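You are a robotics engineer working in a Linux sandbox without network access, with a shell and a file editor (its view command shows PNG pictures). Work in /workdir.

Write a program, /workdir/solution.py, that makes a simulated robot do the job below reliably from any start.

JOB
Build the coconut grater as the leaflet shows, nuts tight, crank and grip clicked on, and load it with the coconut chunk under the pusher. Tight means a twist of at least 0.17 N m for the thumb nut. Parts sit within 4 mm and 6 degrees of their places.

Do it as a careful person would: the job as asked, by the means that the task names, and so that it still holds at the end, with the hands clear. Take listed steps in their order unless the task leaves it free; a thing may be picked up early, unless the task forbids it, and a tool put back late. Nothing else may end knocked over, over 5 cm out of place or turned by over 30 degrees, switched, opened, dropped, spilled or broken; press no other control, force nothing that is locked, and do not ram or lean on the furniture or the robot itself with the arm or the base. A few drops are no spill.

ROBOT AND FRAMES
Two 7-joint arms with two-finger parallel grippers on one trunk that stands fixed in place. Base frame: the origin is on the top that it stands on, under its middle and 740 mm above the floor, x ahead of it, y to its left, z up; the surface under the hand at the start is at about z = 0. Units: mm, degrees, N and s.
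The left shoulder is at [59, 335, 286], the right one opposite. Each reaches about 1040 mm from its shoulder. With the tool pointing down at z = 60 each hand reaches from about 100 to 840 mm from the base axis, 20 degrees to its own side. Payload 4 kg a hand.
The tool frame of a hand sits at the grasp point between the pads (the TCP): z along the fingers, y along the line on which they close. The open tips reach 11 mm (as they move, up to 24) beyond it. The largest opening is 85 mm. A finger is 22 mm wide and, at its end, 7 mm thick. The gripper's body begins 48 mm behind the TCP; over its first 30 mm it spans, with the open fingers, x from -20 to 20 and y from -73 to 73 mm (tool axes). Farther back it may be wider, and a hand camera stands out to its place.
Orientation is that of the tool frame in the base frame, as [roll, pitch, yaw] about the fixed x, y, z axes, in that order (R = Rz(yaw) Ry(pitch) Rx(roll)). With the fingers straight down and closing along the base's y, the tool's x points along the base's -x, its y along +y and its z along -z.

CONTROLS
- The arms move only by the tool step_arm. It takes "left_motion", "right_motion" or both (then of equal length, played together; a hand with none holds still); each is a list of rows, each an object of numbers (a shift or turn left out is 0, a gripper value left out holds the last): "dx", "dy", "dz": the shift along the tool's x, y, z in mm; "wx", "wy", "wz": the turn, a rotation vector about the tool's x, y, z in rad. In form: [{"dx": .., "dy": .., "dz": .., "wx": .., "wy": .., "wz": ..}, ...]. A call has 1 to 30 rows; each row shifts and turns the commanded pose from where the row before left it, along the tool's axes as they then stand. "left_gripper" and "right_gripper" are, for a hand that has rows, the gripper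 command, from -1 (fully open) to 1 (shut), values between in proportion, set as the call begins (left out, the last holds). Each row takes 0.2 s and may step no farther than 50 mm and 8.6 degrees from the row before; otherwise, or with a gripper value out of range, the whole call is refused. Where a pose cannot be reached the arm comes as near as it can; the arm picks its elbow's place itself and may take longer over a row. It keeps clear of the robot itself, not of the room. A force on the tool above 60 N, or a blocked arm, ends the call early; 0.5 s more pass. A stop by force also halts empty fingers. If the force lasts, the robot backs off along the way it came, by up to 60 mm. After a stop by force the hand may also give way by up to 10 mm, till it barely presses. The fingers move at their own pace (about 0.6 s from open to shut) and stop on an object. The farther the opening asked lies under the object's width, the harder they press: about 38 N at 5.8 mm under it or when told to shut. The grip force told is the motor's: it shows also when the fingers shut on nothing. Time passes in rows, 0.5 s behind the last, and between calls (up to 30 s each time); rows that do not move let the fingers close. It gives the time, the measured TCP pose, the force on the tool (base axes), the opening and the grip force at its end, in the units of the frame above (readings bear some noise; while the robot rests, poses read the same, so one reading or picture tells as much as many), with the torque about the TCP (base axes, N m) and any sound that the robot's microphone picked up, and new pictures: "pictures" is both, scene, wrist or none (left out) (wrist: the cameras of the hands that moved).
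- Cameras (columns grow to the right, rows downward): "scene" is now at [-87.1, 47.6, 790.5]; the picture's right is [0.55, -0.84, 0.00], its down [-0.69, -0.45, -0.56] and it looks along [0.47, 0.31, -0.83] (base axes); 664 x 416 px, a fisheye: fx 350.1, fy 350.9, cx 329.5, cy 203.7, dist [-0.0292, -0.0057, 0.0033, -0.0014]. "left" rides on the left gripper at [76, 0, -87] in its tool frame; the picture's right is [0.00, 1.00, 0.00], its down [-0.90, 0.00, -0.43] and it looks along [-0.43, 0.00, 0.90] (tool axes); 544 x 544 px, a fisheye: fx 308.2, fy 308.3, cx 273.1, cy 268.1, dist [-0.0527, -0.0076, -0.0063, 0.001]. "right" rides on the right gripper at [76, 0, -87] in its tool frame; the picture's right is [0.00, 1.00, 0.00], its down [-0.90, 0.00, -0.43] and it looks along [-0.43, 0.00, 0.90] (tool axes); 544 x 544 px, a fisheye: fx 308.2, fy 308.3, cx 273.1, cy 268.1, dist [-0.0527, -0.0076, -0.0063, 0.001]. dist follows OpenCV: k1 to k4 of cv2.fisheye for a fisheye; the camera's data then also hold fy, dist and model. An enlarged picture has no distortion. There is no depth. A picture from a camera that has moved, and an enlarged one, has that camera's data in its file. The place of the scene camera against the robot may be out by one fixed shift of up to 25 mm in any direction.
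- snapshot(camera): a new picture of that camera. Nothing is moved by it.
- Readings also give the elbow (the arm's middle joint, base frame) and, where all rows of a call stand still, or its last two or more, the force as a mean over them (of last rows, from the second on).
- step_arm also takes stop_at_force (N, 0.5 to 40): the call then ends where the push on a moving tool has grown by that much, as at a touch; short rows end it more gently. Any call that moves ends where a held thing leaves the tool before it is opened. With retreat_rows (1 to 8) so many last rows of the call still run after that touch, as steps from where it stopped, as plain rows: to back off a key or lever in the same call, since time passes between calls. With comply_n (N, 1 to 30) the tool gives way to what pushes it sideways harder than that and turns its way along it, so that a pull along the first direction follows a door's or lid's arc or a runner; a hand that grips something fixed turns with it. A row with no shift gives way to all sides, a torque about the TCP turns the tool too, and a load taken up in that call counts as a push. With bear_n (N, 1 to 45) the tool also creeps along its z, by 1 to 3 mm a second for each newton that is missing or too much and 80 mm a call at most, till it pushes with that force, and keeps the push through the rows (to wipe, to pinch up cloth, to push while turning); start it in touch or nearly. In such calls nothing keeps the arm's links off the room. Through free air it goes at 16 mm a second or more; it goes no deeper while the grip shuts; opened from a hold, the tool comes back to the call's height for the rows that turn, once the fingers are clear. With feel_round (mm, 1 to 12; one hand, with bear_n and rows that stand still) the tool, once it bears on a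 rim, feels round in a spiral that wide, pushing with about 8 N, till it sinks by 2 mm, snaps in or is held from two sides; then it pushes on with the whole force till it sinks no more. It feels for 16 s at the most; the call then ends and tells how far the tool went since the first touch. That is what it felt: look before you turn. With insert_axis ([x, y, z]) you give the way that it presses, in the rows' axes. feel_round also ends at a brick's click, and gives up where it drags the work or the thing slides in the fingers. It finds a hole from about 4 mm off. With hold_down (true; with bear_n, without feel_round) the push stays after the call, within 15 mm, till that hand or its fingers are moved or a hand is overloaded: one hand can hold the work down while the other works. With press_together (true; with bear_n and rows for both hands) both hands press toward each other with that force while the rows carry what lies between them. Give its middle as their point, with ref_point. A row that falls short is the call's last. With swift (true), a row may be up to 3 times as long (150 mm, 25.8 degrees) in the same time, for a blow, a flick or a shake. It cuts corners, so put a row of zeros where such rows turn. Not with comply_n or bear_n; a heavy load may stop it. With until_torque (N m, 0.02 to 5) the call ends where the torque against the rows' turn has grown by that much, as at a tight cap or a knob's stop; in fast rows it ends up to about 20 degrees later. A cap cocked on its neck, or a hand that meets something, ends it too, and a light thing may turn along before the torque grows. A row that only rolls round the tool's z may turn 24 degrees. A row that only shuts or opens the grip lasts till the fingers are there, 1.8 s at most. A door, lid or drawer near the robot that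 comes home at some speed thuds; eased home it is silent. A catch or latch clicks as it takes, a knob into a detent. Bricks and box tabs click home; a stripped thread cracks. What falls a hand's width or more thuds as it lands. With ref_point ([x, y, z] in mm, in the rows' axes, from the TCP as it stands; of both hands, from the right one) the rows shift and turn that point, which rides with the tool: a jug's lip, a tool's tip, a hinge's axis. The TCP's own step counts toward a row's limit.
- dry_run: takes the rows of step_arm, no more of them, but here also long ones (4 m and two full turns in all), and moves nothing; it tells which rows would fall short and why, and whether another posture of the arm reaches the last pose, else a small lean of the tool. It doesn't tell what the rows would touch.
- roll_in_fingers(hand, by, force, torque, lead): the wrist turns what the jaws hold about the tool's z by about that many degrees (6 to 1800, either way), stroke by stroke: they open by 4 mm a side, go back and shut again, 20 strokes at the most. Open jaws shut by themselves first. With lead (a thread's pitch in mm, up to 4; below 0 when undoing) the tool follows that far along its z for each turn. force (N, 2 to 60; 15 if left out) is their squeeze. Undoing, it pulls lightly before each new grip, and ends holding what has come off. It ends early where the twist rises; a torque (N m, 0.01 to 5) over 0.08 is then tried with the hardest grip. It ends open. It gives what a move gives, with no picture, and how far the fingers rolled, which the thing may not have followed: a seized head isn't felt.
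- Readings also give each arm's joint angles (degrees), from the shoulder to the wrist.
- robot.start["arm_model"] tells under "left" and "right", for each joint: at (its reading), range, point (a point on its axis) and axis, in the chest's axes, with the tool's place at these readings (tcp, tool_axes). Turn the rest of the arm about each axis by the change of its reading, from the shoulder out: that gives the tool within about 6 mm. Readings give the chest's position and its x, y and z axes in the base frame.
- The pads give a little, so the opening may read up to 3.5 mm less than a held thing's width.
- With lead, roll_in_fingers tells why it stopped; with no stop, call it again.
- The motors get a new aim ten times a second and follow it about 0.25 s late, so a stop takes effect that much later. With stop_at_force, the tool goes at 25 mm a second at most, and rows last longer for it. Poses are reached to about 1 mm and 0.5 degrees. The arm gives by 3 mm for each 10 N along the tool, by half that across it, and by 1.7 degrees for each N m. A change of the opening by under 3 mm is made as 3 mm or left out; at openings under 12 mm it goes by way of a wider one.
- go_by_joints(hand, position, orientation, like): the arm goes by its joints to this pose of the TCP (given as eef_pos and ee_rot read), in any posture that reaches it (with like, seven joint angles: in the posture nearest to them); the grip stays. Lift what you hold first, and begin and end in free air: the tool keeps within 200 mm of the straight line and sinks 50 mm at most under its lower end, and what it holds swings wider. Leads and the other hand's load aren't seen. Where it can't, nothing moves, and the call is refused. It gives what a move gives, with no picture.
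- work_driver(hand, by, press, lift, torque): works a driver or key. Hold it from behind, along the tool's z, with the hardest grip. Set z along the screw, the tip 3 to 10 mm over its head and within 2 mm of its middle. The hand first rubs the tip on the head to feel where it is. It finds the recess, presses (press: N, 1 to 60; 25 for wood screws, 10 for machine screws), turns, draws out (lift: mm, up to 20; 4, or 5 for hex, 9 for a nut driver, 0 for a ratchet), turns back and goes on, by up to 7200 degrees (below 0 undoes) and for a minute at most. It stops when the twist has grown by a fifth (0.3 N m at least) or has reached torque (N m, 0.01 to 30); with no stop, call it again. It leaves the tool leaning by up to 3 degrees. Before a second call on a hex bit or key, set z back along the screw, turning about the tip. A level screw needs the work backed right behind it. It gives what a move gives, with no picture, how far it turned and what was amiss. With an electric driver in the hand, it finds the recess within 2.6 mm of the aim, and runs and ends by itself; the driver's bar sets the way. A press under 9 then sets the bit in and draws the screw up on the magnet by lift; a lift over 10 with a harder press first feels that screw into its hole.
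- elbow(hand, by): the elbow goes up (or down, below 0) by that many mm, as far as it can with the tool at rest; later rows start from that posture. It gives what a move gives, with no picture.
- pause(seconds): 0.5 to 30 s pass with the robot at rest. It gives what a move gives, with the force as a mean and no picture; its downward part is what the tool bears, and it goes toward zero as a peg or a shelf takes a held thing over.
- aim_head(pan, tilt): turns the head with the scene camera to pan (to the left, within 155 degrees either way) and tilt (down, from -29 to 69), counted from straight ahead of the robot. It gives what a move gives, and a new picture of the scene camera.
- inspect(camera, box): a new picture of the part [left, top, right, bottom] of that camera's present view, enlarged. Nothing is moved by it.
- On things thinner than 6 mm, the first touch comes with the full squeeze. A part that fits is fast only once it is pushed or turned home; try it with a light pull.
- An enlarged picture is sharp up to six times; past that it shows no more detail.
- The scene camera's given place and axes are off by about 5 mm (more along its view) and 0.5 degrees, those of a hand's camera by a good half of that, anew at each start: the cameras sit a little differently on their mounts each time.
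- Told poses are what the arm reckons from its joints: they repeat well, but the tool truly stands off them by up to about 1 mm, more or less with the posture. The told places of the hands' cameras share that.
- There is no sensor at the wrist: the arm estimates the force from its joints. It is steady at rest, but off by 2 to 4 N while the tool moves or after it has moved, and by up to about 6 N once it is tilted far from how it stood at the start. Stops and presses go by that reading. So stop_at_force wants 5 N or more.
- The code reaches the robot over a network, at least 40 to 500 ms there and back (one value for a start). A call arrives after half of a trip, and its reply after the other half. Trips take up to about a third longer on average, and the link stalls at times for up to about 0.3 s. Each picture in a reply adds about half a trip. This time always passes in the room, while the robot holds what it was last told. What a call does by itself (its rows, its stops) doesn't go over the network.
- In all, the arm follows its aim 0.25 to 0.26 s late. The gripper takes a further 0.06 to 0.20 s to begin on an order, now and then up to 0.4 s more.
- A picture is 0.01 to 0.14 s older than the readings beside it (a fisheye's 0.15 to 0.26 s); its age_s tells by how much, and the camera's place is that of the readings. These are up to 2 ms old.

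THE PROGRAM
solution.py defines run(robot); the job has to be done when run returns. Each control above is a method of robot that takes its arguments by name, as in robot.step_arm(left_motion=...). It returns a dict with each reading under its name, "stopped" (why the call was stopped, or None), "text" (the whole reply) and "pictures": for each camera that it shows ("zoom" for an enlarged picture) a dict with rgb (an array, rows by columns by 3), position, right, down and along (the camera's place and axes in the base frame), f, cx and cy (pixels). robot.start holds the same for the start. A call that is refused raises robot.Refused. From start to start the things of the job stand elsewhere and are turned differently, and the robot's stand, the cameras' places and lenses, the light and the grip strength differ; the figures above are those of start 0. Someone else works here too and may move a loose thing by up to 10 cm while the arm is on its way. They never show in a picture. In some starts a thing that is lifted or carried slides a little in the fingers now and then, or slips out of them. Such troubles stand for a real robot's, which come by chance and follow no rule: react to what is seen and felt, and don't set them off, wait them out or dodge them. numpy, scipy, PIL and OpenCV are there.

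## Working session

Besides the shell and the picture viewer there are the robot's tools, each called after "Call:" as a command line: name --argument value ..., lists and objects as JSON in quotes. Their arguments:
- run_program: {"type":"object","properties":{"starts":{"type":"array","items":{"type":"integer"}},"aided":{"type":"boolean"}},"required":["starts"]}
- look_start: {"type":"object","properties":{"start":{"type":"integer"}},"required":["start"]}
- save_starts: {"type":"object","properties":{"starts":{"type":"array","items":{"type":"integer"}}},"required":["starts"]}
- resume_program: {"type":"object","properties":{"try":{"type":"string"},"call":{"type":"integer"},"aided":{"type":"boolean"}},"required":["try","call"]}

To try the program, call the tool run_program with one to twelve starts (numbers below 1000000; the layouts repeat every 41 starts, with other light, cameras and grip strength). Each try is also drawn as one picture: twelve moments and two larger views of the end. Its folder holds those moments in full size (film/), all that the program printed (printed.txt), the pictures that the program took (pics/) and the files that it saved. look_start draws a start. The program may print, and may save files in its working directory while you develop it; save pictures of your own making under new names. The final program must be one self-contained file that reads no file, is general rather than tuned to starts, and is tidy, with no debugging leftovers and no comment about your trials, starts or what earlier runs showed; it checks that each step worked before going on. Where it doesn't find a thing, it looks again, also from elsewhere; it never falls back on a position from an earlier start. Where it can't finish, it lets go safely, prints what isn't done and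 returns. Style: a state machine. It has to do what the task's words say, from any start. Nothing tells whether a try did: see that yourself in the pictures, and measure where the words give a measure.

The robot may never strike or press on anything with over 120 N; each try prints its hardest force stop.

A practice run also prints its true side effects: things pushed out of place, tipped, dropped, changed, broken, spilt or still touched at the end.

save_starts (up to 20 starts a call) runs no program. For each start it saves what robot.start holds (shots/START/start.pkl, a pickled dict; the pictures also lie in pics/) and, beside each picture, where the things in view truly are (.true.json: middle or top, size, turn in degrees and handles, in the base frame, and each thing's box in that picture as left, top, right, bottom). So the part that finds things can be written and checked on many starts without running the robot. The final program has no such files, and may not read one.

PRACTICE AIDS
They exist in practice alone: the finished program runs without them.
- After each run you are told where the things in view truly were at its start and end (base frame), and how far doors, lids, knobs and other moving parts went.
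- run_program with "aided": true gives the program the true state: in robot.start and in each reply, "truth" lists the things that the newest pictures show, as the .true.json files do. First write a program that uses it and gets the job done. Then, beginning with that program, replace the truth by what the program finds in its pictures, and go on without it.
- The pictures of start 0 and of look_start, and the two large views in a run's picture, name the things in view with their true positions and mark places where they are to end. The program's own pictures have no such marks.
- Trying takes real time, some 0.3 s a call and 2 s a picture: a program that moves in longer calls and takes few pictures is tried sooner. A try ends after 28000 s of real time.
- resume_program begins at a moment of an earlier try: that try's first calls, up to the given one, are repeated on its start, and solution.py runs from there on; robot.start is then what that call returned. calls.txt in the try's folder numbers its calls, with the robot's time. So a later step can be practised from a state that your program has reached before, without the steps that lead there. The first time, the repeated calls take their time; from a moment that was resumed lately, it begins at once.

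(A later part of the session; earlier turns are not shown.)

Call:
run_program --starts '[287,291,294,298,301,304,307,309,312,314,316,319]' --aided true

```text
start 287: the program ran to its end; ended at 1348 s after 643 calls; force stops 0; side effects: none; picture: runs/068_start287/film.png
truly, at the start (base frame, mm): green grater base middle [435.0, 199.0, 23.0], turned -91.0 degrees; white catch bowl middle [437.0, 444.0, 21.0], turned -155.0 degrees; square post middle [529.0, 353.0, 51.0], turned 112.0 degrees; lock pin middle [160.0, 156.0, 9.0], turned 180.0 degrees; drum cradle middle [295.0, 297.0, 35.0], turned 20.0 degrees; grater drum middle [388.0, -48.0, 46.0], turned 17.0 degrees; feed hood middle [261.0, 448.0, 39.0], turned 123.0 degrees; coconut chunk middle [531.0, 202.0, 12.0], turned -72.0 degrees; wooden pusher middle [465.0, 2.0, 35.0], turned 171.0 degrees; thumb nut middle [304.0, -87.0, 12.0], turned -47.0 degrees; thumb nut middle [367.0, 57.0, 12.0], turned -145.0 degrees; grater crank middle [289.0, 26.0, 11.0], turned 54.0 degrees; crank grip middle [188.0, -9.0, 11.0], turned 24.0 degrees; rusty cone middle [450.0, -170.0, 26.0], turned -90.0 degrees; brass top nut middle [380.0, -170.0, 11.0], turned -90.0 degrees; scrap tin middle [260.0, -205.0, 11.0], turned -90.0 degrees
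truly, at the end (base frame, mm): green grater base middle [435.0, 200.0, 23.0], turned -91.0 degrees; white catch bowl middle [438.0, 233.0, 37.0], turned -157.0 degrees; square post middle [434.0, 160.0, 67.0], turned 89.0 degrees; lock pin middle [425.0, 160.0, 32.0], turned -92.0 degrees; drum cradle middle [435.0, 161.0, 136.0], turned -92.0 degrees; grater drum middle [434.0, 147.0, 151.0], turned -1.0 degrees; feed hood middle [434.0, 160.0, 190.0], turned -91.0 degrees; coconut chunk middle [435.0, 160.0, 187.0], turned -89.0 degrees; wooden pusher middle [432.0, 160.0, 234.0], turned 179.0 degrees; thumb nut middle [379.0, 162.0, 171.0], turned -153.0 degrees; thumb nut middle [491.0, 159.0, 171.0], turned -46.0 degrees; grater crank middle [432.0, 99.0, 118.0], turned 176.0 degrees; crank grip middle [431.0, 83.0, 83.0], turned -2.0 degrees
[642] The grater is built and loaded.
drops 0

start 291: the program ran to its end; ended at 1512 s after 732 calls; force stops 0; side effects: none; picture: runs/068_start291/film.png
truly, at the start (base frame, mm): green grater base middle [380.0, 103.0, 23.0], turned -99.0 degrees; white catch bowl middle [443.0, 368.0, 21.0], turned -52.0 degrees; square post middle [492.0, 186.0, 51.0], turned 59.0 degrees; lock pin middle [113.0, 11.0, 9.0], turned 125.0 degrees; drum cradle middle [220.0, 270.0, 35.0], turned -57.0 degrees; grater drum middle [477.0, -56.0, 46.0], turned 115.0 degrees; feed hood middle [295.0, 450.0, 39.0], turned 88.0 degrees; coconut chunk middle [386.0, 261.0, 12.0], turned -153.0 degrees; wooden pusher middle [198.0, 46.0, 35.0], turned 12.0 degrees; thumb nut middle [173.0, 109.0, 12.0], turned -69.0 degrees; thumb nut middle [272.0, -161.0, 12.0], turned -31.0 degrees; grater crank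 middle [362.0, -114.0, 11.0], turned 123.0 degrees; crank grip middle [194.0, -149.0, 11.0], turned 92.0 degrees; rusty cone middle [400.0, -220.0, 26.0], turned -90.0 degrees; brass top nut middle [330.0, -220.0, 11.0], turned -90.0 degrees; coconut grater leaflet middle [634.0, 180.0, 133.0], turned -90.0 degrees
truly, at the end (base frame, mm): green grater base middle [380.0, 103.0, 23.0], turned -99.0 degrees; white catch bowl middle [386.0, 135.0, 37.0], turned -60.0 degrees; square post middle [374.0, 64.0, 67.0], turned 81.0 degrees; lock pin middle [365.0, 65.0, 32.0], turned -98.0 degrees; drum cradle middle [375.0, 65.0, 136.0], turned -98.0 degrees; grater drum middle [373.0, 54.0, 151.0], turned 171.0 degrees; feed hood middle [374.0, 64.0, 190.0], turned -99.0 degrees; coconut chunk middle [376.0, 64.0, 187.0], turned 169.0 degrees; wooden pusher middle [375.0, 64.0, 234.0], turned 81.0 degrees; thumb nut middle [320.0, 73.0, 171.0], turned 150.0 degrees; thumb nut middle [430.0, 56.0, 171.0], turned -45.0 degrees; grater crank middle [366.0, 6.0, 118.0], turned -16.0 degrees; crank grip middle [364.0, -10.0, 83.0], turned -9.0 degrees
[215] grasp: the feed hood is not where it was
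[274] insert: the feed hood stopped 13 mm short of its seat
[283] insert: the feed hood stopped 12 mm short of its seat
[292] insert: the feed hood stopped 21 mm short of its seat
[730] The grater is built and loaded.
drops 0

start 294: the program ran to its end; ended at 1398 s after 646 calls; force stops 0; side effects: none; picture: runs/068_start294/film.png
truly, at the start (base frame, mm): green grater base middle [424.0, 295.0, 23.0], turned -92.0 degrees; white catch bowl middle [347.0, 577.0, 21.0], turned -54.0 degrees; square post middle [263.0, 319.0, 51.0], turned -142.0 degrees; lock pin middle [363.0, 163.0, 9.0], turned 108.0 degrees; drum cradle middle [510.0, 527.0, 35.0], turned -155.0 degrees; grater drum middle [544.0, 338.0, 46.0], turned 84.0 degrees; feed hood middle [214.0, 467.0, 39.0], turned 153.0 degrees; coconut chunk middle [356.0, 463.0, 12.0], turned -132.0 degrees; wooden pusher middle [493.0, 125.0, 35.0], turned 88.0 degrees; thumb nut middle [385.0, -19.0, 12.0], turned 71.0 degrees; thumb nut middle [267.0, 185.0, 12.0], turned 80.0 degrees; grater crank middle [396.0, 81.0, 11.0], turned 9.0 degrees; crank grip middle [96.0, 115.0, 11.0], turned -63.0 degrees; rusty cone middle [450.0, -70.0, 26.0], turned -90.0 degrees; brass top nut middle [380.0, -70.0, 11.0], turned -90.0 degrees; pimento mill middle [400.0, -180.0, 81.0], turned -90.0 degrees
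truly, at the end (base frame, mm): green grater base middle [424.0, 296.0, 23.0], turned -92.0 degrees; white catch bowl middle [424.0, 328.0, 37.0], turned 4.0 degrees; square post middle [423.0, 256.0, 67.0], turned -92.0 degrees; lock pin middle [413.0, 256.0, 32.0], turned -92.0 degrees; drum cradle middle [423.0, 256.0, 136.0], turned -92.0 degrees; grater drum middle [422.0, 243.0, 150.0], turned 178.0 degrees; feed hood middle [422.0, 255.0, 190.0], turned -92.0 degrees; wooden pusher middle [423.0, 256.0, 234.0], turned 88.0 degrees; thumb nut middle [479.0, 254.0, 171.0], turned 8.0 degrees; thumb nut middle [367.0, 258.0, 171.0], turned 94.0 degrees; grater crank middle [421.0, 195.0, 117.0], turned 3.0 degrees; crank grip middle [421.0, 179.0, 82.0], turned -3.0 degrees
[264] insert: the thumb nut stopped 8 mm short of its seat
[645] The grater is built and loaded.
drops 0

start 298: the program ran to its end; ended at 1633 s after 741 calls; force stops 0; side effects: none; picture: runs/068_start298/film.png
truly, at the start (base frame, mm): green grater base middle [370.0, 295.0, 23.0], turned -90.0 degrees; white catch bowl middle [428.0, 513.0, 21.0], turned 169.0 degrees; square post middle [228.0, 320.0, 51.0], turned -179.0 degrees; lock pin middle [481.0, 369.0, 9.0], turned 151.0 degrees; drum cradle middle [216.0, 407.0, 35.0], turned -82.0 degrees; grater drum middle [134.0, 57.0, 46.0], turned 88.0 degrees; feed hood middle [253.0, 537.0, 39.0], turned 97.0 degrees; coconut chunk middle [161.0, 235.0, 12.0], turned 76.0 degrees; wooden pusher middle [242.0, 89.0, 35.0], turned 59.0 degrees; thumb nut middle [483.0, 296.0, 12.0], turned 128.0 degrees; thumb nut middle [214.0, 24.0, 12.0], turned 3.0 degrees; grater crank middle [442.0, 92.0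, 11.0], turned 176.0 degrees; crank grip middle [493.0, 160.0, 11.0], turned 148.0 degrees; rusty cone middle [400.0, -70.0, 26.0], turned -90.0 degrees; brass top nut middle [330.0, -70.0, 11.0], turned -90.0 degrees; pimento mill middle [350.0, -180.0, 81.0], turned -90.0 degrees
truly, at the end (base frame, mm): green grater base middle [370.0, 295.0, 23.0], turned -90.0 degrees; white catch bowl middle [370.0, 328.0, 37.0], turned -72.0 degrees; square post middle [370.0, 255.0, 67.0], turned -90.0 degrees; lock pin middle [361.0, 255.0, 32.0], turned -92.0 degrees; drum cradle middle [371.0, 256.0, 136.0], turned -90.0 degrees; grater drum middle [371.0, 244.0, 151.0], turned -179.0 degrees; feed hood middle [370.0, 255.0, 190.0], turned -90.0 degrees; coconut chunk middle [369.0, 255.0, 187.0], turned 88.0 degrees; wooden pusher middle [369.0, 254.0, 234.0], turned 90.0 degrees; thumb nut middle [427.0, 256.0, 171.0], turned 83.0 degrees; thumb nut middle [315.0, 255.0, 171.0], turned -101.0 degrees; grater crank middle [369.0, 196.0, 117.0], turned 176.0 degrees; crank grip middle [367.0, 180.0, 82.0], turned 2.0 degrees
[584] insert: the crank grip stopped 21 mm short of its seat
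[601] align: the right arm did not get through (stopped in row 4 (right hand): the held thing left the tool; the commanded pose is now the measured one)
[740] The grater is built and loaded.
drops 0

start 301: the program ran to its end; ended at 1489 s after 722 calls; force stops 0; side effects: none; picture: runs/068_start301/film.png
truly, at the start (base frame, mm): green grater base middle [451.0, 205.0, 23.0], turned -15.0 degrees; white catch bowl middle [429.0, 404.0, 21.0], turned -21.0 degrees; square post middle [525.0, 85.0, 51.0], turned -96.0 degrees; lock pin middle [180.0, 46.0, 9.0], turned 23.0 degrees; drum cradle middle [169.0, 196.0, 35.0], turned -104.0 degrees; grater drum middle [451.0, 62.0, 46.0], turned 173.0 degrees; feed hood middle [183.0, 346.0, 39.0], turned -11.0 degrees; coconut chunk middle [319.0, 455.0, 12.0], turned 173.0 degrees; wooden pusher middle [340.0, -1.0, 35.0], turned 19.0 degrees; thumb nut middle [312.0, 213.0, 12.0], turned -152.0 degrees; thumb nut middle [399.0, -19.0, 12.0], turned -156.0 degrees; grater crank middle [304.0, -122.0, 11.0], turned -161.0 degrees; crank grip middle [477.0, -140.0, 11.0], turned 173.0 degrees; brass top nut middle [380.0, -220.0, 11.0], turned -90.0 degrees; rusty cone middle [450.0, -220.0, 26.0], turned -90.0 degrees; scrap tin middle [260.0, -255.0, 11.0], turned -90.0 degrees
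truly, at the end (base frame, mm): green grater base middle [418.0, 203.0, 23.0], turned -38.0 degrees; white catch bowl middle [392.0, 224.0, 37.0], turned 30.0 degrees; square post middle [450.0, 179.0, 67.0], turned -38.0 degrees; lock pin middle [444.0, 171.0, 32.0], turned -37.0 degrees; drum cradle middle [450.0, 179.0, 136.0], turned -37.0 degrees; grater drum middle [460.0, 172.0, 151.0], turned -127.0 degrees; feed hood middle [450.0, 178.0, 190.0], turned -37.0 degrees; wooden pusher middle [450.0, 176.0, 234.0], turned -127.0 degrees; thumb nut middle [416.0, 135.0, 171.0], turned 159.0 degrees; thumb nut middle [484.0, 224.0, 171.0], turned -81.0 degrees; grater crank middle [497.0, 142.0, 118.0], turned -128.0 degrees; crank grip middle [509.0, 131.0, 83.0], turned -127.0 degrees
[243] grasp: the feed hood is not where it was
[582] align: the crank has moved
[603] align: the crank has moved
[721] The grater is built and loaded.
drops 0

start 304: the program ran to its end; ended at 1421 s after 655 calls; force stops 0; side effects: none; picture: runs/068_start304/film.png
truly, at the start (base frame, mm): green grater base middle [416.0, 209.0, 23.0], turned -93.0 degrees; white catch bowl middle [412.0, 404.0, 21.0], turned -114.0 degrees; square post middle [276.0, 252.0, 51.0], turned -48.0 degrees; lock pin middle [158.0, 86.0, 9.0], turned 180.0 degrees; drum cradle middle [171.0, 290.0, 35.0], turned -161.0 degrees; grater drum middle [477.0, -35.0, 46.0], turned 49.0 degrees; feed hood middle [228.0, 450.0, 39.0], turned -38.0 degrees; coconut chunk middle [434.0, 65.0, 12.0], turned -28.0 degrees; wooden pusher middle [315.0, 30.0, 35.0], turned -159.0 degrees; thumb nut middle [274.0, 200.0, 12.0], turned -143.0 degrees; thumb nut middle [180.0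, -10.0, 12.0], turned 64.0 degrees; grater crank middle [371.0, -95.0, 11.0], turned 131.0 degrees; crank grip middle [286.0, 99.0, 11.0], turned -164.0 degrees; brass top nut middle [380.0, -170.0, 11.0], turned -90.0 degrees; rusty cone middle [450.0, -170.0, 26.0], turned -90.0 degrees; coconut grater leaflet middle [666.0, 217.0, 133.0], turned -92.0 degrees
truly, at the end (base frame, mm): green grater base middle [416.0, 209.0, 23.0], turned -93.0 degrees; white catch bowl middle [417.0, 241.0, 37.0], turned -57.0 degrees; square post middle [414.0, 169.0, 67.0], turned -93.0 degrees; lock pin middle [405.0, 169.0, 32.0], turned -92.0 degrees; drum cradle middle [415.0, 170.0, 136.0], turned -93.0 degrees; grater drum middle [414.0, 156.0, 151.0], turned -5.0 degrees; feed hood middle [414.0, 169.0, 190.0], turned -93.0 degrees; coconut chunk middle [411.0, 168.0, 187.0], turned -92.0 degrees; wooden pusher middle [412.0, 168.0, 234.0], turned 87.0 degrees; thumb nut middle [471.0, 167.0, 171.0], turned -142.0 degrees; thumb nut middle [359.0, 172.0, 171.0], turned 133.0 degrees; grater crank middle [411.0, 107.0, 118.0], turned 172.0 degrees; crank grip middle [410.0, 92.0, 83.0], turned -4.0 degrees
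[654] The grater is built and loaded.
drops 0

start 307: the program ran to its end; ended at 1380 s after 703 calls; force stops 0; side effects: none; picture: runs/068_start307/film.png
truly, at the start (base frame, mm): green grater base middle [348.0, 69.0, 23.0], turned -97.0 degrees; white catch bowl middle [411.0, 345.0, 21.0], turned -146.0 degrees; square post middle [415.0, 239.0, 51.0], turned 72.0 degrees; lock pin middle [227.0, -62.0, 9.0], turned 148.0 degrees; drum cradle middle [174.0, 209.0, 35.0], turned -86.0 degrees; grater drum middle [318.0, -126.0, 46.0], turned -142.0 degrees; feed hood middle [211.0, 365.0, 39.0], turned -7.0 degrees; coconut chunk middle [98.0, 27.0, 12.0], turned 72.0 degrees; wooden pusher middle [148.0, -115.0, 35.0], turned 125.0 degrees; thumb nut middle [151.0, 123.0, 12.0], turned 72.0 degrees; thumb nut middle [140.0, -31.0, 12.0], turned -131.0 degrees; grater crank middle [470.0, 14.0, 11.0], turned -76.0 degrees; crank grip middle [227.0, 72.0, 11.0], turned 67.0 degrees; coconut grater leaflet middle [634.0, 130.0, 133.0], turned -90.0 degrees; rusty cone middle [400.0, -270.0, 26.0], turned -90.0 degrees; brass top nut middle [330.0, -270.0, 11.0], turned -90.0 degrees
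truly, at the end (base frame, mm): green grater base middle [348.0, 69.0, 23.0], turned -97.0 degrees; white catch bowl middle [352.0, 101.0, 37.0], turned -93.0 degrees; square post middle [343.0, 29.0, 67.0], turned 83.0 degrees; lock pin middle [333.0, 30.0, 32.0], turned -96.0 degrees; drum cradle middle [344.0, 30.0, 136.0], turned -97.0 degrees; grater drum middle [342.0, 18.0, 151.0], turned 173.0 degrees; feed hood middle [343.0, 29.0, 190.0], turned -97.0 degrees; coconut chunk middle [345.0, 29.0, 187.0], turned 174.0 degrees; wooden pusher middle [344.0, 28.0, 234.0], turned 173.0 degrees; thumb nut middle [288.0, 37.0, 171.0], turned 18.0 degrees; thumb nut middle [399.0, 23.0, 171.0], turned -108.0 degrees; grater crank middle [336.0, -29.0, 118.0], turned 175.0 degrees; crank grip middle [333.0, -45.0, 83.0], turned -7.0 degrees
[92] grasp: the catch bowl is not where it was
[141] insert: the post stopped 29 mm short of its seat
[702] The grater is built and loaded.
drops 0

start 309: the program ran to its end; ended at 1881 s after 816 calls; force stops 0; side effects: none; picture: runs/068_start309/film.png
truly, at the start (base frame, mm): green grater base middle [438.0, 191.0, 23.0], turned -105.0 degrees; white catch bowl middle [453.0, 472.0, 21.0], turned 97.0 degrees; square post middle [471.0, 382.0, 51.0], turned 94.0 degrees; lock pin middle [75.0, 101.0, 9.0], turned 34.0 degrees; drum cradle middle [240.0, 286.0, 35.0], turned -88.0 degrees; grater drum middle [354.0, 0.0, 46.0], turned -135.0 degrees; feed hood middle [284.0, 428.0, 39.0], turned 94.0 degrees; coconut chunk middle [524.0, 385.0, 12.0], turned -178.0 degrees; wooden pusher middle [416.0, -78.0, 35.0], turned 90.0 degrees; thumb nut middle [323.0, 169.0, 12.0], turned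 108.0 degrees; thumb nut middle [428.0, -8.0, 12.0], turned 4.0 degrees; grater crank middle [252.0, 178.0, 11.0], turned 93.0 degrees; crank grip middle [176.0, 175.0, 11.0], turned 32.0 degrees; rusty cone middle [450.0, -170.0, 26.0], turned -90.0 degrees; brass top nut middle [380.0, -170.0, 11.0], turned -90.0 degrees; coconut grater leaflet middle [677.0, 217.0, 133.0], turned -89.0 degrees
truly, at the end (base frame, mm): green grater base middle [438.0, 191.0, 23.0], turned -105.0 degrees; white catch bowl middle [446.0, 222.0, 37.0], turned 113.0 degrees; square post middle [428.0, 152.0, 67.0], turned 75.0 degrees; lock pin middle [419.0, 154.0, 32.0], turned -105.0 degrees; drum cradle middle [427.0, 153.0, 136.0], turned -106.0 degrees; grater drum middle [424.0, 139.0, 150.0], turned 164.0 degrees; feed hood middle [427.0, 153.0, 190.0], turned -105.0 degrees; coconut chunk middle [425.0, 154.0, 187.0], turned 77.0 degrees; wooden pusher middle [426.0, 152.0, 234.0], turned 165.0 degrees; thumb nut middle [373.0, 168.0, 171.0], turned -167.0 degrees; thumb nut middle [481.0, 137.0, 171.0], turned 98.0 degrees; grater crank middle [411.0, 93.0, 117.0], turned 87.0 degrees; crank grip middle [406.0, 78.0, 82.0], turned 165.0 degrees
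[210] lift: the right arm did not get through (stopped in row 7 (right hand): the held thing left the tool; the commanded pose is now the measured one)
[287] grasp: the grater drum is not between the fingers
[652] grasp: the crank grip is not where it was
[714] lift: the left arm did not get through (stopped in row 6 (left hand): the held thing left the tool; the commanded pose is now the measured one)
[815] The grater is built and loaded.
drops 0

start 312: the program ran to its end; ended at 1690 s after 717 calls; force stops 0; side effects: none; picture: runs/068_start312/film.png
truly, at the start (base frame, mm): green grater base middle [461.0, 293.0, 23.0], turned 91.0 degrees; white catch bowl middle [449.0, 547.0, 21.0], turned 85.0 degrees; square post middle [409.0, 444.0, 51.0], turned 119.0 degrees; lock pin middle [273.0, 463.0, 9.0], turned -76.0 degrees; drum cradle middle [344.0, 331.0, 35.0], turned -180.0 degrees; grater drum middle [238.0, 255.0, 46.0], turned -29.0 degrees; feed hood middle [278.0, 563.0, 39.0], turned -109.0 degrees; coconut chunk middle [259.0, 330.0, 12.0], turned 10.0 degrees; wooden pusher middle [391.0, 121.0, 35.0], turned 37.0 degrees; thumb nut middle [185.0, 413.0, 12.0], turned -56.0 degrees; thumb nut middle [348.0, 448.0, 12.0], turned -138.0 degrees; grater crank middle [241.0, 126.0, 11.0], turned 59.0 degrees; crank grip middle [86.0, 130.0, 11.0], turned 2.0 degrees; brass top nut middle [380.0, -70.0, 11.0], turned -90.0 degrees; rusty cone middle [450.0, -70.0, 26.0], turned -90.0 degrees; scrap tin middle [260.0, -105.0, 11.0], turned -90.0 degrees
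truly, at the end (base frame, mm): green grater base middle [435.0, 268.0, 23.0], turned 115.0 degrees; white catch bowl middle [448.0, 239.0, 37.0], turned 109.0 degrees; square post middle [419.0, 304.0, 67.0], turned 115.0 degrees; lock pin middle [426.0, 308.0, 32.0], turned 114.0 degrees; drum cradle middle [419.0, 304.0, 136.0], turned 115.0 degrees; grater drum middle [413.0, 317.0, 151.0], turned -155.0 degrees; feed hood middle [418.0, 305.0, 190.0], turned 115.0 degrees; coconut chunk middle [422.0, 307.0, 188.0], turned 26.0 degrees; wooden pusher middle [419.0, 306.0, 234.0], turned 25.0 degrees; thumb nut middle [368.0, 280.0, 171.0], turned 36.0 degrees; thumb nut middle [470.0, 328.0, 171.0], turned -67.0 degrees; grater crank middle [392.0, 360.0, 118.0], turned -151.0 degrees; crank grip middle [384.0, 374.0, 83.0], turned 25.0 degrees
[716] The grater is built and loaded.
drops 0

start 314: the program ran to its end; ended at 1809 s after 814 calls; force stops 0; side effects: none; picture: runs/068_start314/film.png
truly, at the start (base frame, mm): green grater base middle [370.0, 300.0, 23.0], turned -88.0 degrees; white catch bowl middle [417.0, 489.0, 21.0], turned 132.0 degrees; square post middle [478.0, 386.0, 51.0], turned -175.0 degrees; lock pin middle [39.0, 131.0, 9.0], turned 171.0 degrees; drum cradle middle [211.0, 291.0, 35.0], turned 120.0 degrees; grater drum middle [410.0, 141.0, 46.0], turned -23.0 degrees; feed hood middle [206.0, 525.0, 39.0], turned 143.0 degrees; coconut chunk middle [224.0, 140.0, 12.0], turned -2.0 degrees; wooden pusher middle [487.0, 280.0, 35.0], turned 174.0 degrees; thumb nut middle [81.0, 231.0, 12.0], turned -131.0 degrees; thumb nut middle [458.0, 31.0, 12.0], turned 81.0 degrees; grater crank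 middle [273.0, 44.0, 11.0], turned -47.0 degrees; crank grip middle [303.0, 162.0, 11.0], turned 142.0 degrees; rusty cone middle [400.0, -70.0, 26.0], turned -90.0 degrees; brass top nut middle [330.0, -70.0, 11.0], turned -90.0 degrees; coconut grater leaflet middle [634.0, 330.0, 133.0], turned -90.0 degrees
truly, at the end (base frame, mm): green grater base middle [370.0, 300.0, 23.0], turned -88.0 degrees; white catch bowl middle [368.0, 334.0, 37.0], turned 163.0 degrees; square post middle [372.0, 261.0, 67.0], turned -88.0 degrees; lock pin middle [362.0, 260.0, 32.0], turned -86.0 degrees; drum cradle middle [372.0, 261.0, 136.0], turned -88.0 degrees; grater drum middle [372.0, 247.0, 151.0], turned 2.0 degrees; feed hood middle [371.0, 260.0, 190.0], turned -88.0 degrees; coconut chunk middle [369.0, 258.0, 188.0], turned -84.0 degrees; wooden pusher middle [373.0, 260.0, 234.0], turned -178.0 degrees; thumb nut middle [316.0, 259.0, 171.0], turned 28.0 degrees; thumb nut middle [428.0, 263.0, 171.0], turned 160.0 degrees; grater crank middle [374.0, 199.0, 117.0], turned 55.0 degrees; crank grip middle [375.0, 183.0, 82.0], turned 1.0 degrees
[212] grasp: the grater drum is not where it was
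[676] carry: the left arm was stopped on its way (stopped (left hand): the held thing left the tool; the commanded pose is now the measured one)
[755] carry: the left arm was stopped on its way (stopped (left hand): the held thing left the tool; the commanded pose is now the measured one)
[813] The grater is built and loaded.
drops 0

start 316: the program ran to its end; ended at 1560 s after 731 calls; force stops 0; side effects: none; picture: runs/068_start316/film.png
truly, at the start (base frame, mm): green grater base middle [371.0, 251.0, 23.0], turned -4.0 degrees; white catch bowl middle [501.0, 499.0, 21.0], turned 19.0 degrees; square post middle [505.0, 277.0, 51.0], turned -85.0 degrees; lock pin middle [520.0, 110.0, 9.0], turned 163.0 degrees; drum cradle middle [387.0, 389.0, 35.0], turned -89.0 degrees; grater drum middle [246.0, 46.0, 46.0], turned 16.0 degrees; feed hood middle [359.0, 482.0, 39.0], turned -89.0 degrees; coconut chunk middle [317.0, 17.0, 12.0], turned -11.0 degrees; wooden pusher middle [237.0, 324.0, 35.0], turned 9.0 degrees; thumb nut middle [376.0, 2.0, 12.0], turned -136.0 degrees; thumb nut middle [126.0, 77.0, 12.0], turned -132.0 degrees; grater crank middle [460.0, 30.0, 11.0], turned 7.0 degrees; crank grip middle [325.0, 141.0, 11.0], turned -11.0 degrees; rusty cone middle [450.0, -70.0, 26.0], turned -90.0 degrees; brass top nut middle [380.0, -70.0, 11.0], turned -90.0 degrees; pimento mill middle [400.0, -180.0, 81.0], turned -90.0 degrees
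truly, at the end (base frame, mm): green grater base middle [371.0, 251.0, 23.0], turned -4.0 degrees; white catch bowl middle [337.0, 252.0, 37.0], turned -169.0 degrees; square post middle [411.0, 248.0, 67.0], turned 176.0 degrees; lock pin middle [410.0, 239.0, 32.0], turned -5.0 degrees; drum cradle middle [411.0, 248.0, 136.0], turned -4.0 degrees; grater drum middle [425.0, 247.0, 150.0], turned -94.0 degrees; feed hood middle [411.0, 248.0, 190.0], turned -4.0 degrees; coconut chunk middle [411.0, 249.0, 187.0], turned 0.0 degrees; wooden pusher middle [411.0, 246.0, 234.0], turned -4.0 degrees; thumb nut middle [415.0, 304.0, 171.0], turned -84.0 degrees; thumb nut middle [407.0, 192.0, 171.0], turned 179.0 degrees; grater crank middle [473.0, 244.0, 117.0], turned -158.0 degrees; crank grip middle [489.0, 243.0, 82.0], turned -94.0 degrees
[207] lift: the right arm did not get through (stopped in row 6 (right hand): the held thing left the tool; the commanded pose is now the measured one)
[581] insert: the crank grip stopped 18 mm short of its seat
[730] The grater is built and loaded.
drops 0

start 319: the program ran to its end; ended at 1794 s after 740 calls; force stops 0; side effects: none; picture: runs/068_start319/film.png
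truly, at the start (base frame, mm): green grater base middle [370.0, 195.0, 23.0], turned -90.0 degrees; white catch bowl middle [245.0, 473.0, 21.0], turned -91.0 degrees; square post middle [440.0, 361.0, 51.0], turned -11.0 degrees; lock pin middle [242.0, 49.0, 9.0], turned 103.0 degrees; drum cradle middle [220.0, 354.0, 35.0], turned 92.0 degrees; grater drum middle [172.0, -86.0, 46.0], turned 102.0 degrees; feed hood middle [117.0, 156.0, 39.0], turned -61.0 degrees; coconut chunk middle [466.0, 81.0, 12.0], turned 94.0 degrees; wooden pusher middle [401.0, 63.0, 35.0], turned 117.0 degrees; thumb nut middle [368.0, 12.0, 12.0], turned 97.0 degrees; thumb nut middle [319.0, 42.0, 12.0], turned 162.0 degrees; grater crank middle [421.0, -82.0, 11.0], turned 41.0 degrees; crank grip middle [142.0, 289.0, 11.0], turned -170.0 degrees; coconut grater leaflet middle [598.0, 197.0, 133.0], turned -91.0 degrees; rusty cone middle [400.0, -170.0, 26.0], turned -90.0 degrees; brass top nut middle [330.0, -170.0, 11.0], turned -90.0 degrees
truly, at the end (base frame, mm): green grater base middle [370.0, 195.0, 23.0], turned -90.0 degrees; white catch bowl middle [370.0, 227.0, 37.0], turned -32.0 degrees; square post middle [371.0, 155.0, 67.0], turned -90.0 degrees; lock pin middle [361.0, 155.0, 32.0], turned -90.0 degrees; drum cradle middle [371.0, 156.0, 136.0], turned -90.0 degrees; grater drum middle [371.0, 145.0, 150.0], turned 1.0 degrees; feed hood middle [371.0, 156.0, 190.0], turned -90.0 degrees; coconut chunk middle [370.0, 156.0, 187.0], turned 92.0 degrees; wooden pusher middle [371.0, 157.0, 234.0], turned -179.0 degrees; thumb nut middle [315.0, 156.0, 171.0], turned 138.0 degrees; thumb nut middle [427.0, 156.0, 171.0], turned -138.0 degrees; grater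 crank middle [372.0, 97.0, 117.0], turned 8.0 degrees; crank grip middle [372.0, 81.0, 82.0], turned -180.0 degrees
[105] study: what was taken for the coconut chunk is something else
[116] study: what was taken for the coconut chunk is something else
[229] grasp: the drum cradle or something beside it met the fingers
[574] lift: the left arm did not get through (stopped in row 4 (left hand): the held thing left the tool; the commanded pose is now the measured one)
[739] The grater is built and loaded.
drops 0
```

```bash
cd /workdir && cat dev/ck.sh && dev/ck.sh runs/068_start312 runs/068_start304 runs/068_start294 runs/068_start301 2>&1 | cut -c1-220
```

```text
#!/bin/bash
for d in $@; do echo "== $d"; grep -E "CK|audit|!!" $d/log.txt | sed -e 's/  */ /g' -e 's/audit.*grip/audit grip/' -e 's/^\[[0-9]* [0-9]*s\] //' -e 's/\[ /[/g' -e 's/ \]/]/g' | cut -c1-170; done
== runs/068_start312
CLICK crank 
CLICK crank grip 
CHECK_CHUNK coconut chunk 
CK see True 0.87 0.98 [-2.6 5. -1.9] tilt 6 toolx [-0. -1.] | hood [0.6 -0.] y0 chunk [-1.9 3.1] y-2 t11
CK aim [-1.2 2.5 7.] tool [-1.3 2.4 7.] F [1. -1. 1.] 
CK aim [-1.3 2.5 1.] tool [-1.2 2. 2.] F [-1. -0. 3.] 
CK aim [-1.3 2.5 -0.2] tool [-1.5 1.6 1.] F [-0. -0. 5.] 
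CK aim [-1.3 2.5 -1.4] tool [-1.6 1.9 1.] F [-0. -0. 6.] hood [0.6 2.2] y0 chunk [-2.3 2.2] y-2 t0
CK aim [2.3 -3.5 -1.4] tool [1.3 -4.4 0.9] F [0. 2. 6.] hood [2.5 -0.9] y0 chunk [-1.3 -0.5] y0 t0
CHECK_CHUNK coconut chunk 
CK see True 0.87 0.98 [-0.7 -4.7 -0.5] tilt 10 toolx [-0. -1.] | hood [1.5 -0.5] y0 chunk [-1.3 -2.7] y0 t11
CK aim [-0.3 -1.5 7.] tool [-0.4 -1.5 6.4] F [1. 1. -0.] 
CK aim [-0.3 -1.5 1.] tool [-0.7 -2.1 1.2] F [-0. -0. 1.] 
CK aim [-0.3 -1.5 -0.2] tool [-0.9 -2.1 0.8] F [-0. -0. 3.] 
CK aim [-0.3 -1.5 -1.4] tool [-1.1 -2.1 0.8] F [0. 0. 4.] hood [0.7 -2.3] y0 chunk [0.1 -4.5] y1 t1 pusher [-0.2 -1. 44.] t1
CK aim [1. 3.5 -1.4] tool [0.5 1.8 0.6] F [2. -1. 3.] hood [1.5 -0.5] y0 chunk [0.1 -2.2] y1 t2 pusher [0.6 0.8 44.] t2
CK end hood [1.5 -0.5] y0 chunk [0.1 -4.5] y1 t1 pusher [0.7 -1.4 44.] t1
!! The grater is built and loaded.
audit grip[1,1,2] y-90 t90 chunk[1,-5,1] y-89 t1 pusher[1,-2,1] y-90 t1
== runs/068_start304
CLICK crank 
CLICK crank grip 
CHECK_CHUNK coconut chunk 
CK see True 0.89 0.99 [-0.2 6.1 -0.5] tilt 10 toolx [0. 1.] | hood [-0.4 -0.4] y-1 chunk [-0.2 4.] y0 t5
CK aim [-0.1 3.1 7.] tool [0.1 3.4 6.4] F [-0. 2. 1.] 
CK aim [-0.1 3.1 1.] tool [-0.2 3.1 1.3] F [0. 1. 3.] 
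CK aim [-0.1 3.1 -0.2] tool [-0.3 3. 1.2] F [0. 0. 4.] 
CK aim [-0.1 3.1 -1.4] tool [-0.2 3.2 1.2] F [0. 0. 6.] hood [-0.4 -0.4] y-1 chunk [-0.2 5.] y-1 t1
CK aim [0.3 -4.1 -1.4] tool [0.7 -2.3 1.] F [-0. 2. 6.] hood [-0.4 -1.4] y-1 chunk [-0. 1.] y0 t0
CHECK_CHUNK coconut chunk 
CK see True 0.86 1.00 [0.9 -5.4 -0.6] tilt 10 toolx [0. 1.] | hood [-0.4 -0.4] y-1 chunk [0.1 -3.] y0 t11
CK aim [0.4 -1.6 7.] tool [-0. -0.8 7.5] F [0. 1. -0.] 
CK aim [0.4 -1.5 1.] tool [0.2 -0.9 1.6] F [-1. 0. -1.] 
CK aim [0.4 -1.5 -0.2] tool [0.1 -0.6 1.2] F [-1. -0. 1.] 
CK aim [0.4 -1.5 -1.4] tool [0.2 -1. 1.2] F [-2. -0. 2.] hood [0.6 -1.4] y-0 chunk [1.2 -3.9] y1 t0 pusher [-0.1 -1.1 44.] t1
CK aim [-1.3 3.5 -1.4] tool [-1.3 3.4 1.2] F [-0. -0. 4.] hood [-0.5 0.6] y-0 chunk [1.1 -1.9] y1 t1 pusher [-0.2 1.9 44.] t1
CK end hood [-0.4 -0.4] y-0 chunk [1.1 -2.9] y1 t3 pusher [1. -2.1 44.] t3
!! The grater is built and loaded.
audit grip[1,0,2] y89 t90 chunk[1,-3,0] y1 t3 pusher[1,-2,1] y-180 t3
== runs/068_start294
!! insert: the thumb nut stopped 8 mm short of its seat
CLICK crank 
CLICK crank grip 
CHECK_CHUNK coconut chunk 
CK see True 0.89 1.00 [-0.9 2.8 -1.] tilt 5 toolx [0. 1.] | hood [1.1 -0.9] y0 chunk [-1.1 2.] y-1 t4
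CK aim [-0.4 1.4 7.] tool [-0.6 1.9 5.9] F [1. -1. 0.] 
CK aim [-0.4 1.4 1.] tool [-0.4 2.4 1.2] F [0. -2. 4.] 
CK aim [-0.4 1.4 -0.2] tool [-0.3 2.2 1.1] F [0. -2. 6.] 
CK aim [-0.4 1.4 -1.4] tool [-0.3 2.1 1.] F [0. -3. 8.] hood [1.1 0.1] y0 chunk [-1. 1.] y-1 t1
CK aim [1.3 -2.4 -1.4] tool [0.8 -0.5 0.8] F [-1. 0. 5.] hood [1.2 -1.9] y0 chunk [-0. 1.] y-1 t1
CHECK_CHUNK coconut chunk 
CK see True 0.88 0.98 [0. 2. -1.8] tilt 5 toolx [-0. 1.] | hood [1.1 -0.9] y0 chunk [-0. 1.] y-1 t4
CK aim [-0. 0.9 7.] tool [-0.8 0.8 7.] F [0. -1. 0.] 
CK aim [-0. 1. 1.] tool [-0.4 1.2 1.6] F [-1. -0. 0.] 
CK aim [-0. 1. -0.2] tool [-0.4 1.2 1.5] F [-0. -1. 3.] 
CK aim [-0. 1. -1.4] tool [-0.3 1.3 1.3] F [-0. -1. 5.] hood [1.1 -0.9] y0 chunk [-0.1 2.] y-1 t1 pusher [-1. 0.9 44.] t1
CK aim [0. -2. -1.4] tool [0.1 -1.2 1.1] F [-0. 0. 5.] hood [1.1 -0.9] y0 chunk [-0. 0.] y-1 t2 pusher [0.1 -2.1 44.] t2
CK end hood [1.1 -0.9] y0 chunk [-0. 1.] y-1 t1 pusher [-1. 0.9 44.] t1
!! The grater is built and loaded.
audit grip[1,1,1] y89 t90 chunk[1,0,0] y-91 t1 pusher[0,0,1] y-180 t1
== runs/068_start301
!! grasp: the feed hood is not where it was
CLICK crank 
!! align: the crank has moved
!! align: the crank has moved
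CLICK crank grip 
CHECK_CHUNK coconut chunk 
CK see True 0.79 0.87 [-0.4 -3.1 0.2] tilt 4 toolx [-0. 1.] | hood [0.3 1.1] y-0 chunk [-0.4 -2.8] y0 t5
CK aim [-0.2 -1.5 7.] tool [0.3 -1. 7.1] F [0. 1. -1.] 
CK aim [-0.2 -1.5 1.] tool [-0.2 -1.3 1.8] F [-0. 1. 1.] 
CK aim [-0.2 -1.6 -0.2] tool [-0.3 -0.7 1.5] F [-1. 1. 2.] 
CK aim [-0.2 -1.6 -1.4] tool [-0.2 -0.8 1.1] F [-1. 1. 3.] hood [1.5 -0.5] y-0 chunk [-1.6 -1.2] y0 t0
CK aim [0.6 2.5 -1.4] tool [0.6 2.5 1.] F [1. -1. 3.] hood [0.9 0.3] y-0 chunk [-0.6 0.8] y-2 t1
CHECK_CHUNK coconut chunk 
CK see True 0.79 0.94 [-0.6 -1.8 -1.8] tilt 0 toolx [0. 1.] | hood [0.9 0.3] y-0 chunk [-0.8 -0.6] y-2 t5
CK aim [-0.4 -0.9 7.] tool [-0.4 -0.8 6.6] F [1. 0. -0.] 
CK aim [-0.4 -0.9 1.] tool [0.3 -1. 1.9] F [0. -0. 2.] 
CK aim [-0.4 -0.9 -0.2] tool [0.2 -1.1 1.8] F [1. -0. 3.] hood [0.9 0.3] y-0 chunk [-0.6 0.8] y-2 t0 pusher [0.1 0.1 44.] t0
CK aim [0.9 1.9 -0.2] tool [0.7 2. 1.8] F [0. 0. 3.] hood [1.1 1.7] y1 chunk [-0.4 2.2] y0 t0 pusher [1. 2.1 44.] t0
CK end hood [0.9 0.3] y1 chunk [-0.4 2.2] y0 t3 pusher [1.3 -1.5 44.] t3
!! The grater is built and loaded.
audit grip[0,-1,2] y-89 t90 chunk[0,2,0] y-179 t3 pusher[2,-2,1] y-89 t3
```

```bash
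cd /workdir && wc -l src/*.py && cat dev/meas.py
```

```text
    97 src/a_geom.py
   154 src/b_shapes.py
   295 src/c_parts.py
   206 src/d_view.py
   153 src/e_room.py
   188 src/f_arm.py
   234 src/g_plan.py
   276 src/h2_survey.py
   259 src/h_scene.py
   430 src/i_choice.py
   223 src/j_body.py
   703 src/k_job.py
  3218 total
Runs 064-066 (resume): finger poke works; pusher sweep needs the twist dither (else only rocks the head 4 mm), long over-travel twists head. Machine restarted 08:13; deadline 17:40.
src_v18 = centring; batch 067 = dev e34.py aided on 288,290,293,295,297,300,302,305,308,311,315,318 (dev/ck.sh runs/067*)
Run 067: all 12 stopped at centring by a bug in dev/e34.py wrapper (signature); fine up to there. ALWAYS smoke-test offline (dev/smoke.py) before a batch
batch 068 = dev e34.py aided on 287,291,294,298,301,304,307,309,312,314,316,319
# usage: python3 dev/meas.py file   (lines: start: truly-at-end text)
import re,sys,numpy as np
for line in open(sys.argv[1]):
    s,rest=line.split(':',1)
    it=[(n.strip(),np.array(eval(p)),float(t)) for n,p,t in re.findall(r'([a-z ]+) middle (\[[^\]]*\]), turned (-?[\d.]+)',rest)]
    b=it[0]; a=np.radians(b[2]); R=np.array([[np.cos(a),np.sin(a)],[-np.sin(a),np.cos(a)]])
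    print(s,' '.join('%s(%.0f,%.0f,%.0f)'%(n.split()[-1][:5],*(R@(p-b[1])[:2]),p[2]) for n,p,t in it[1:]))
```

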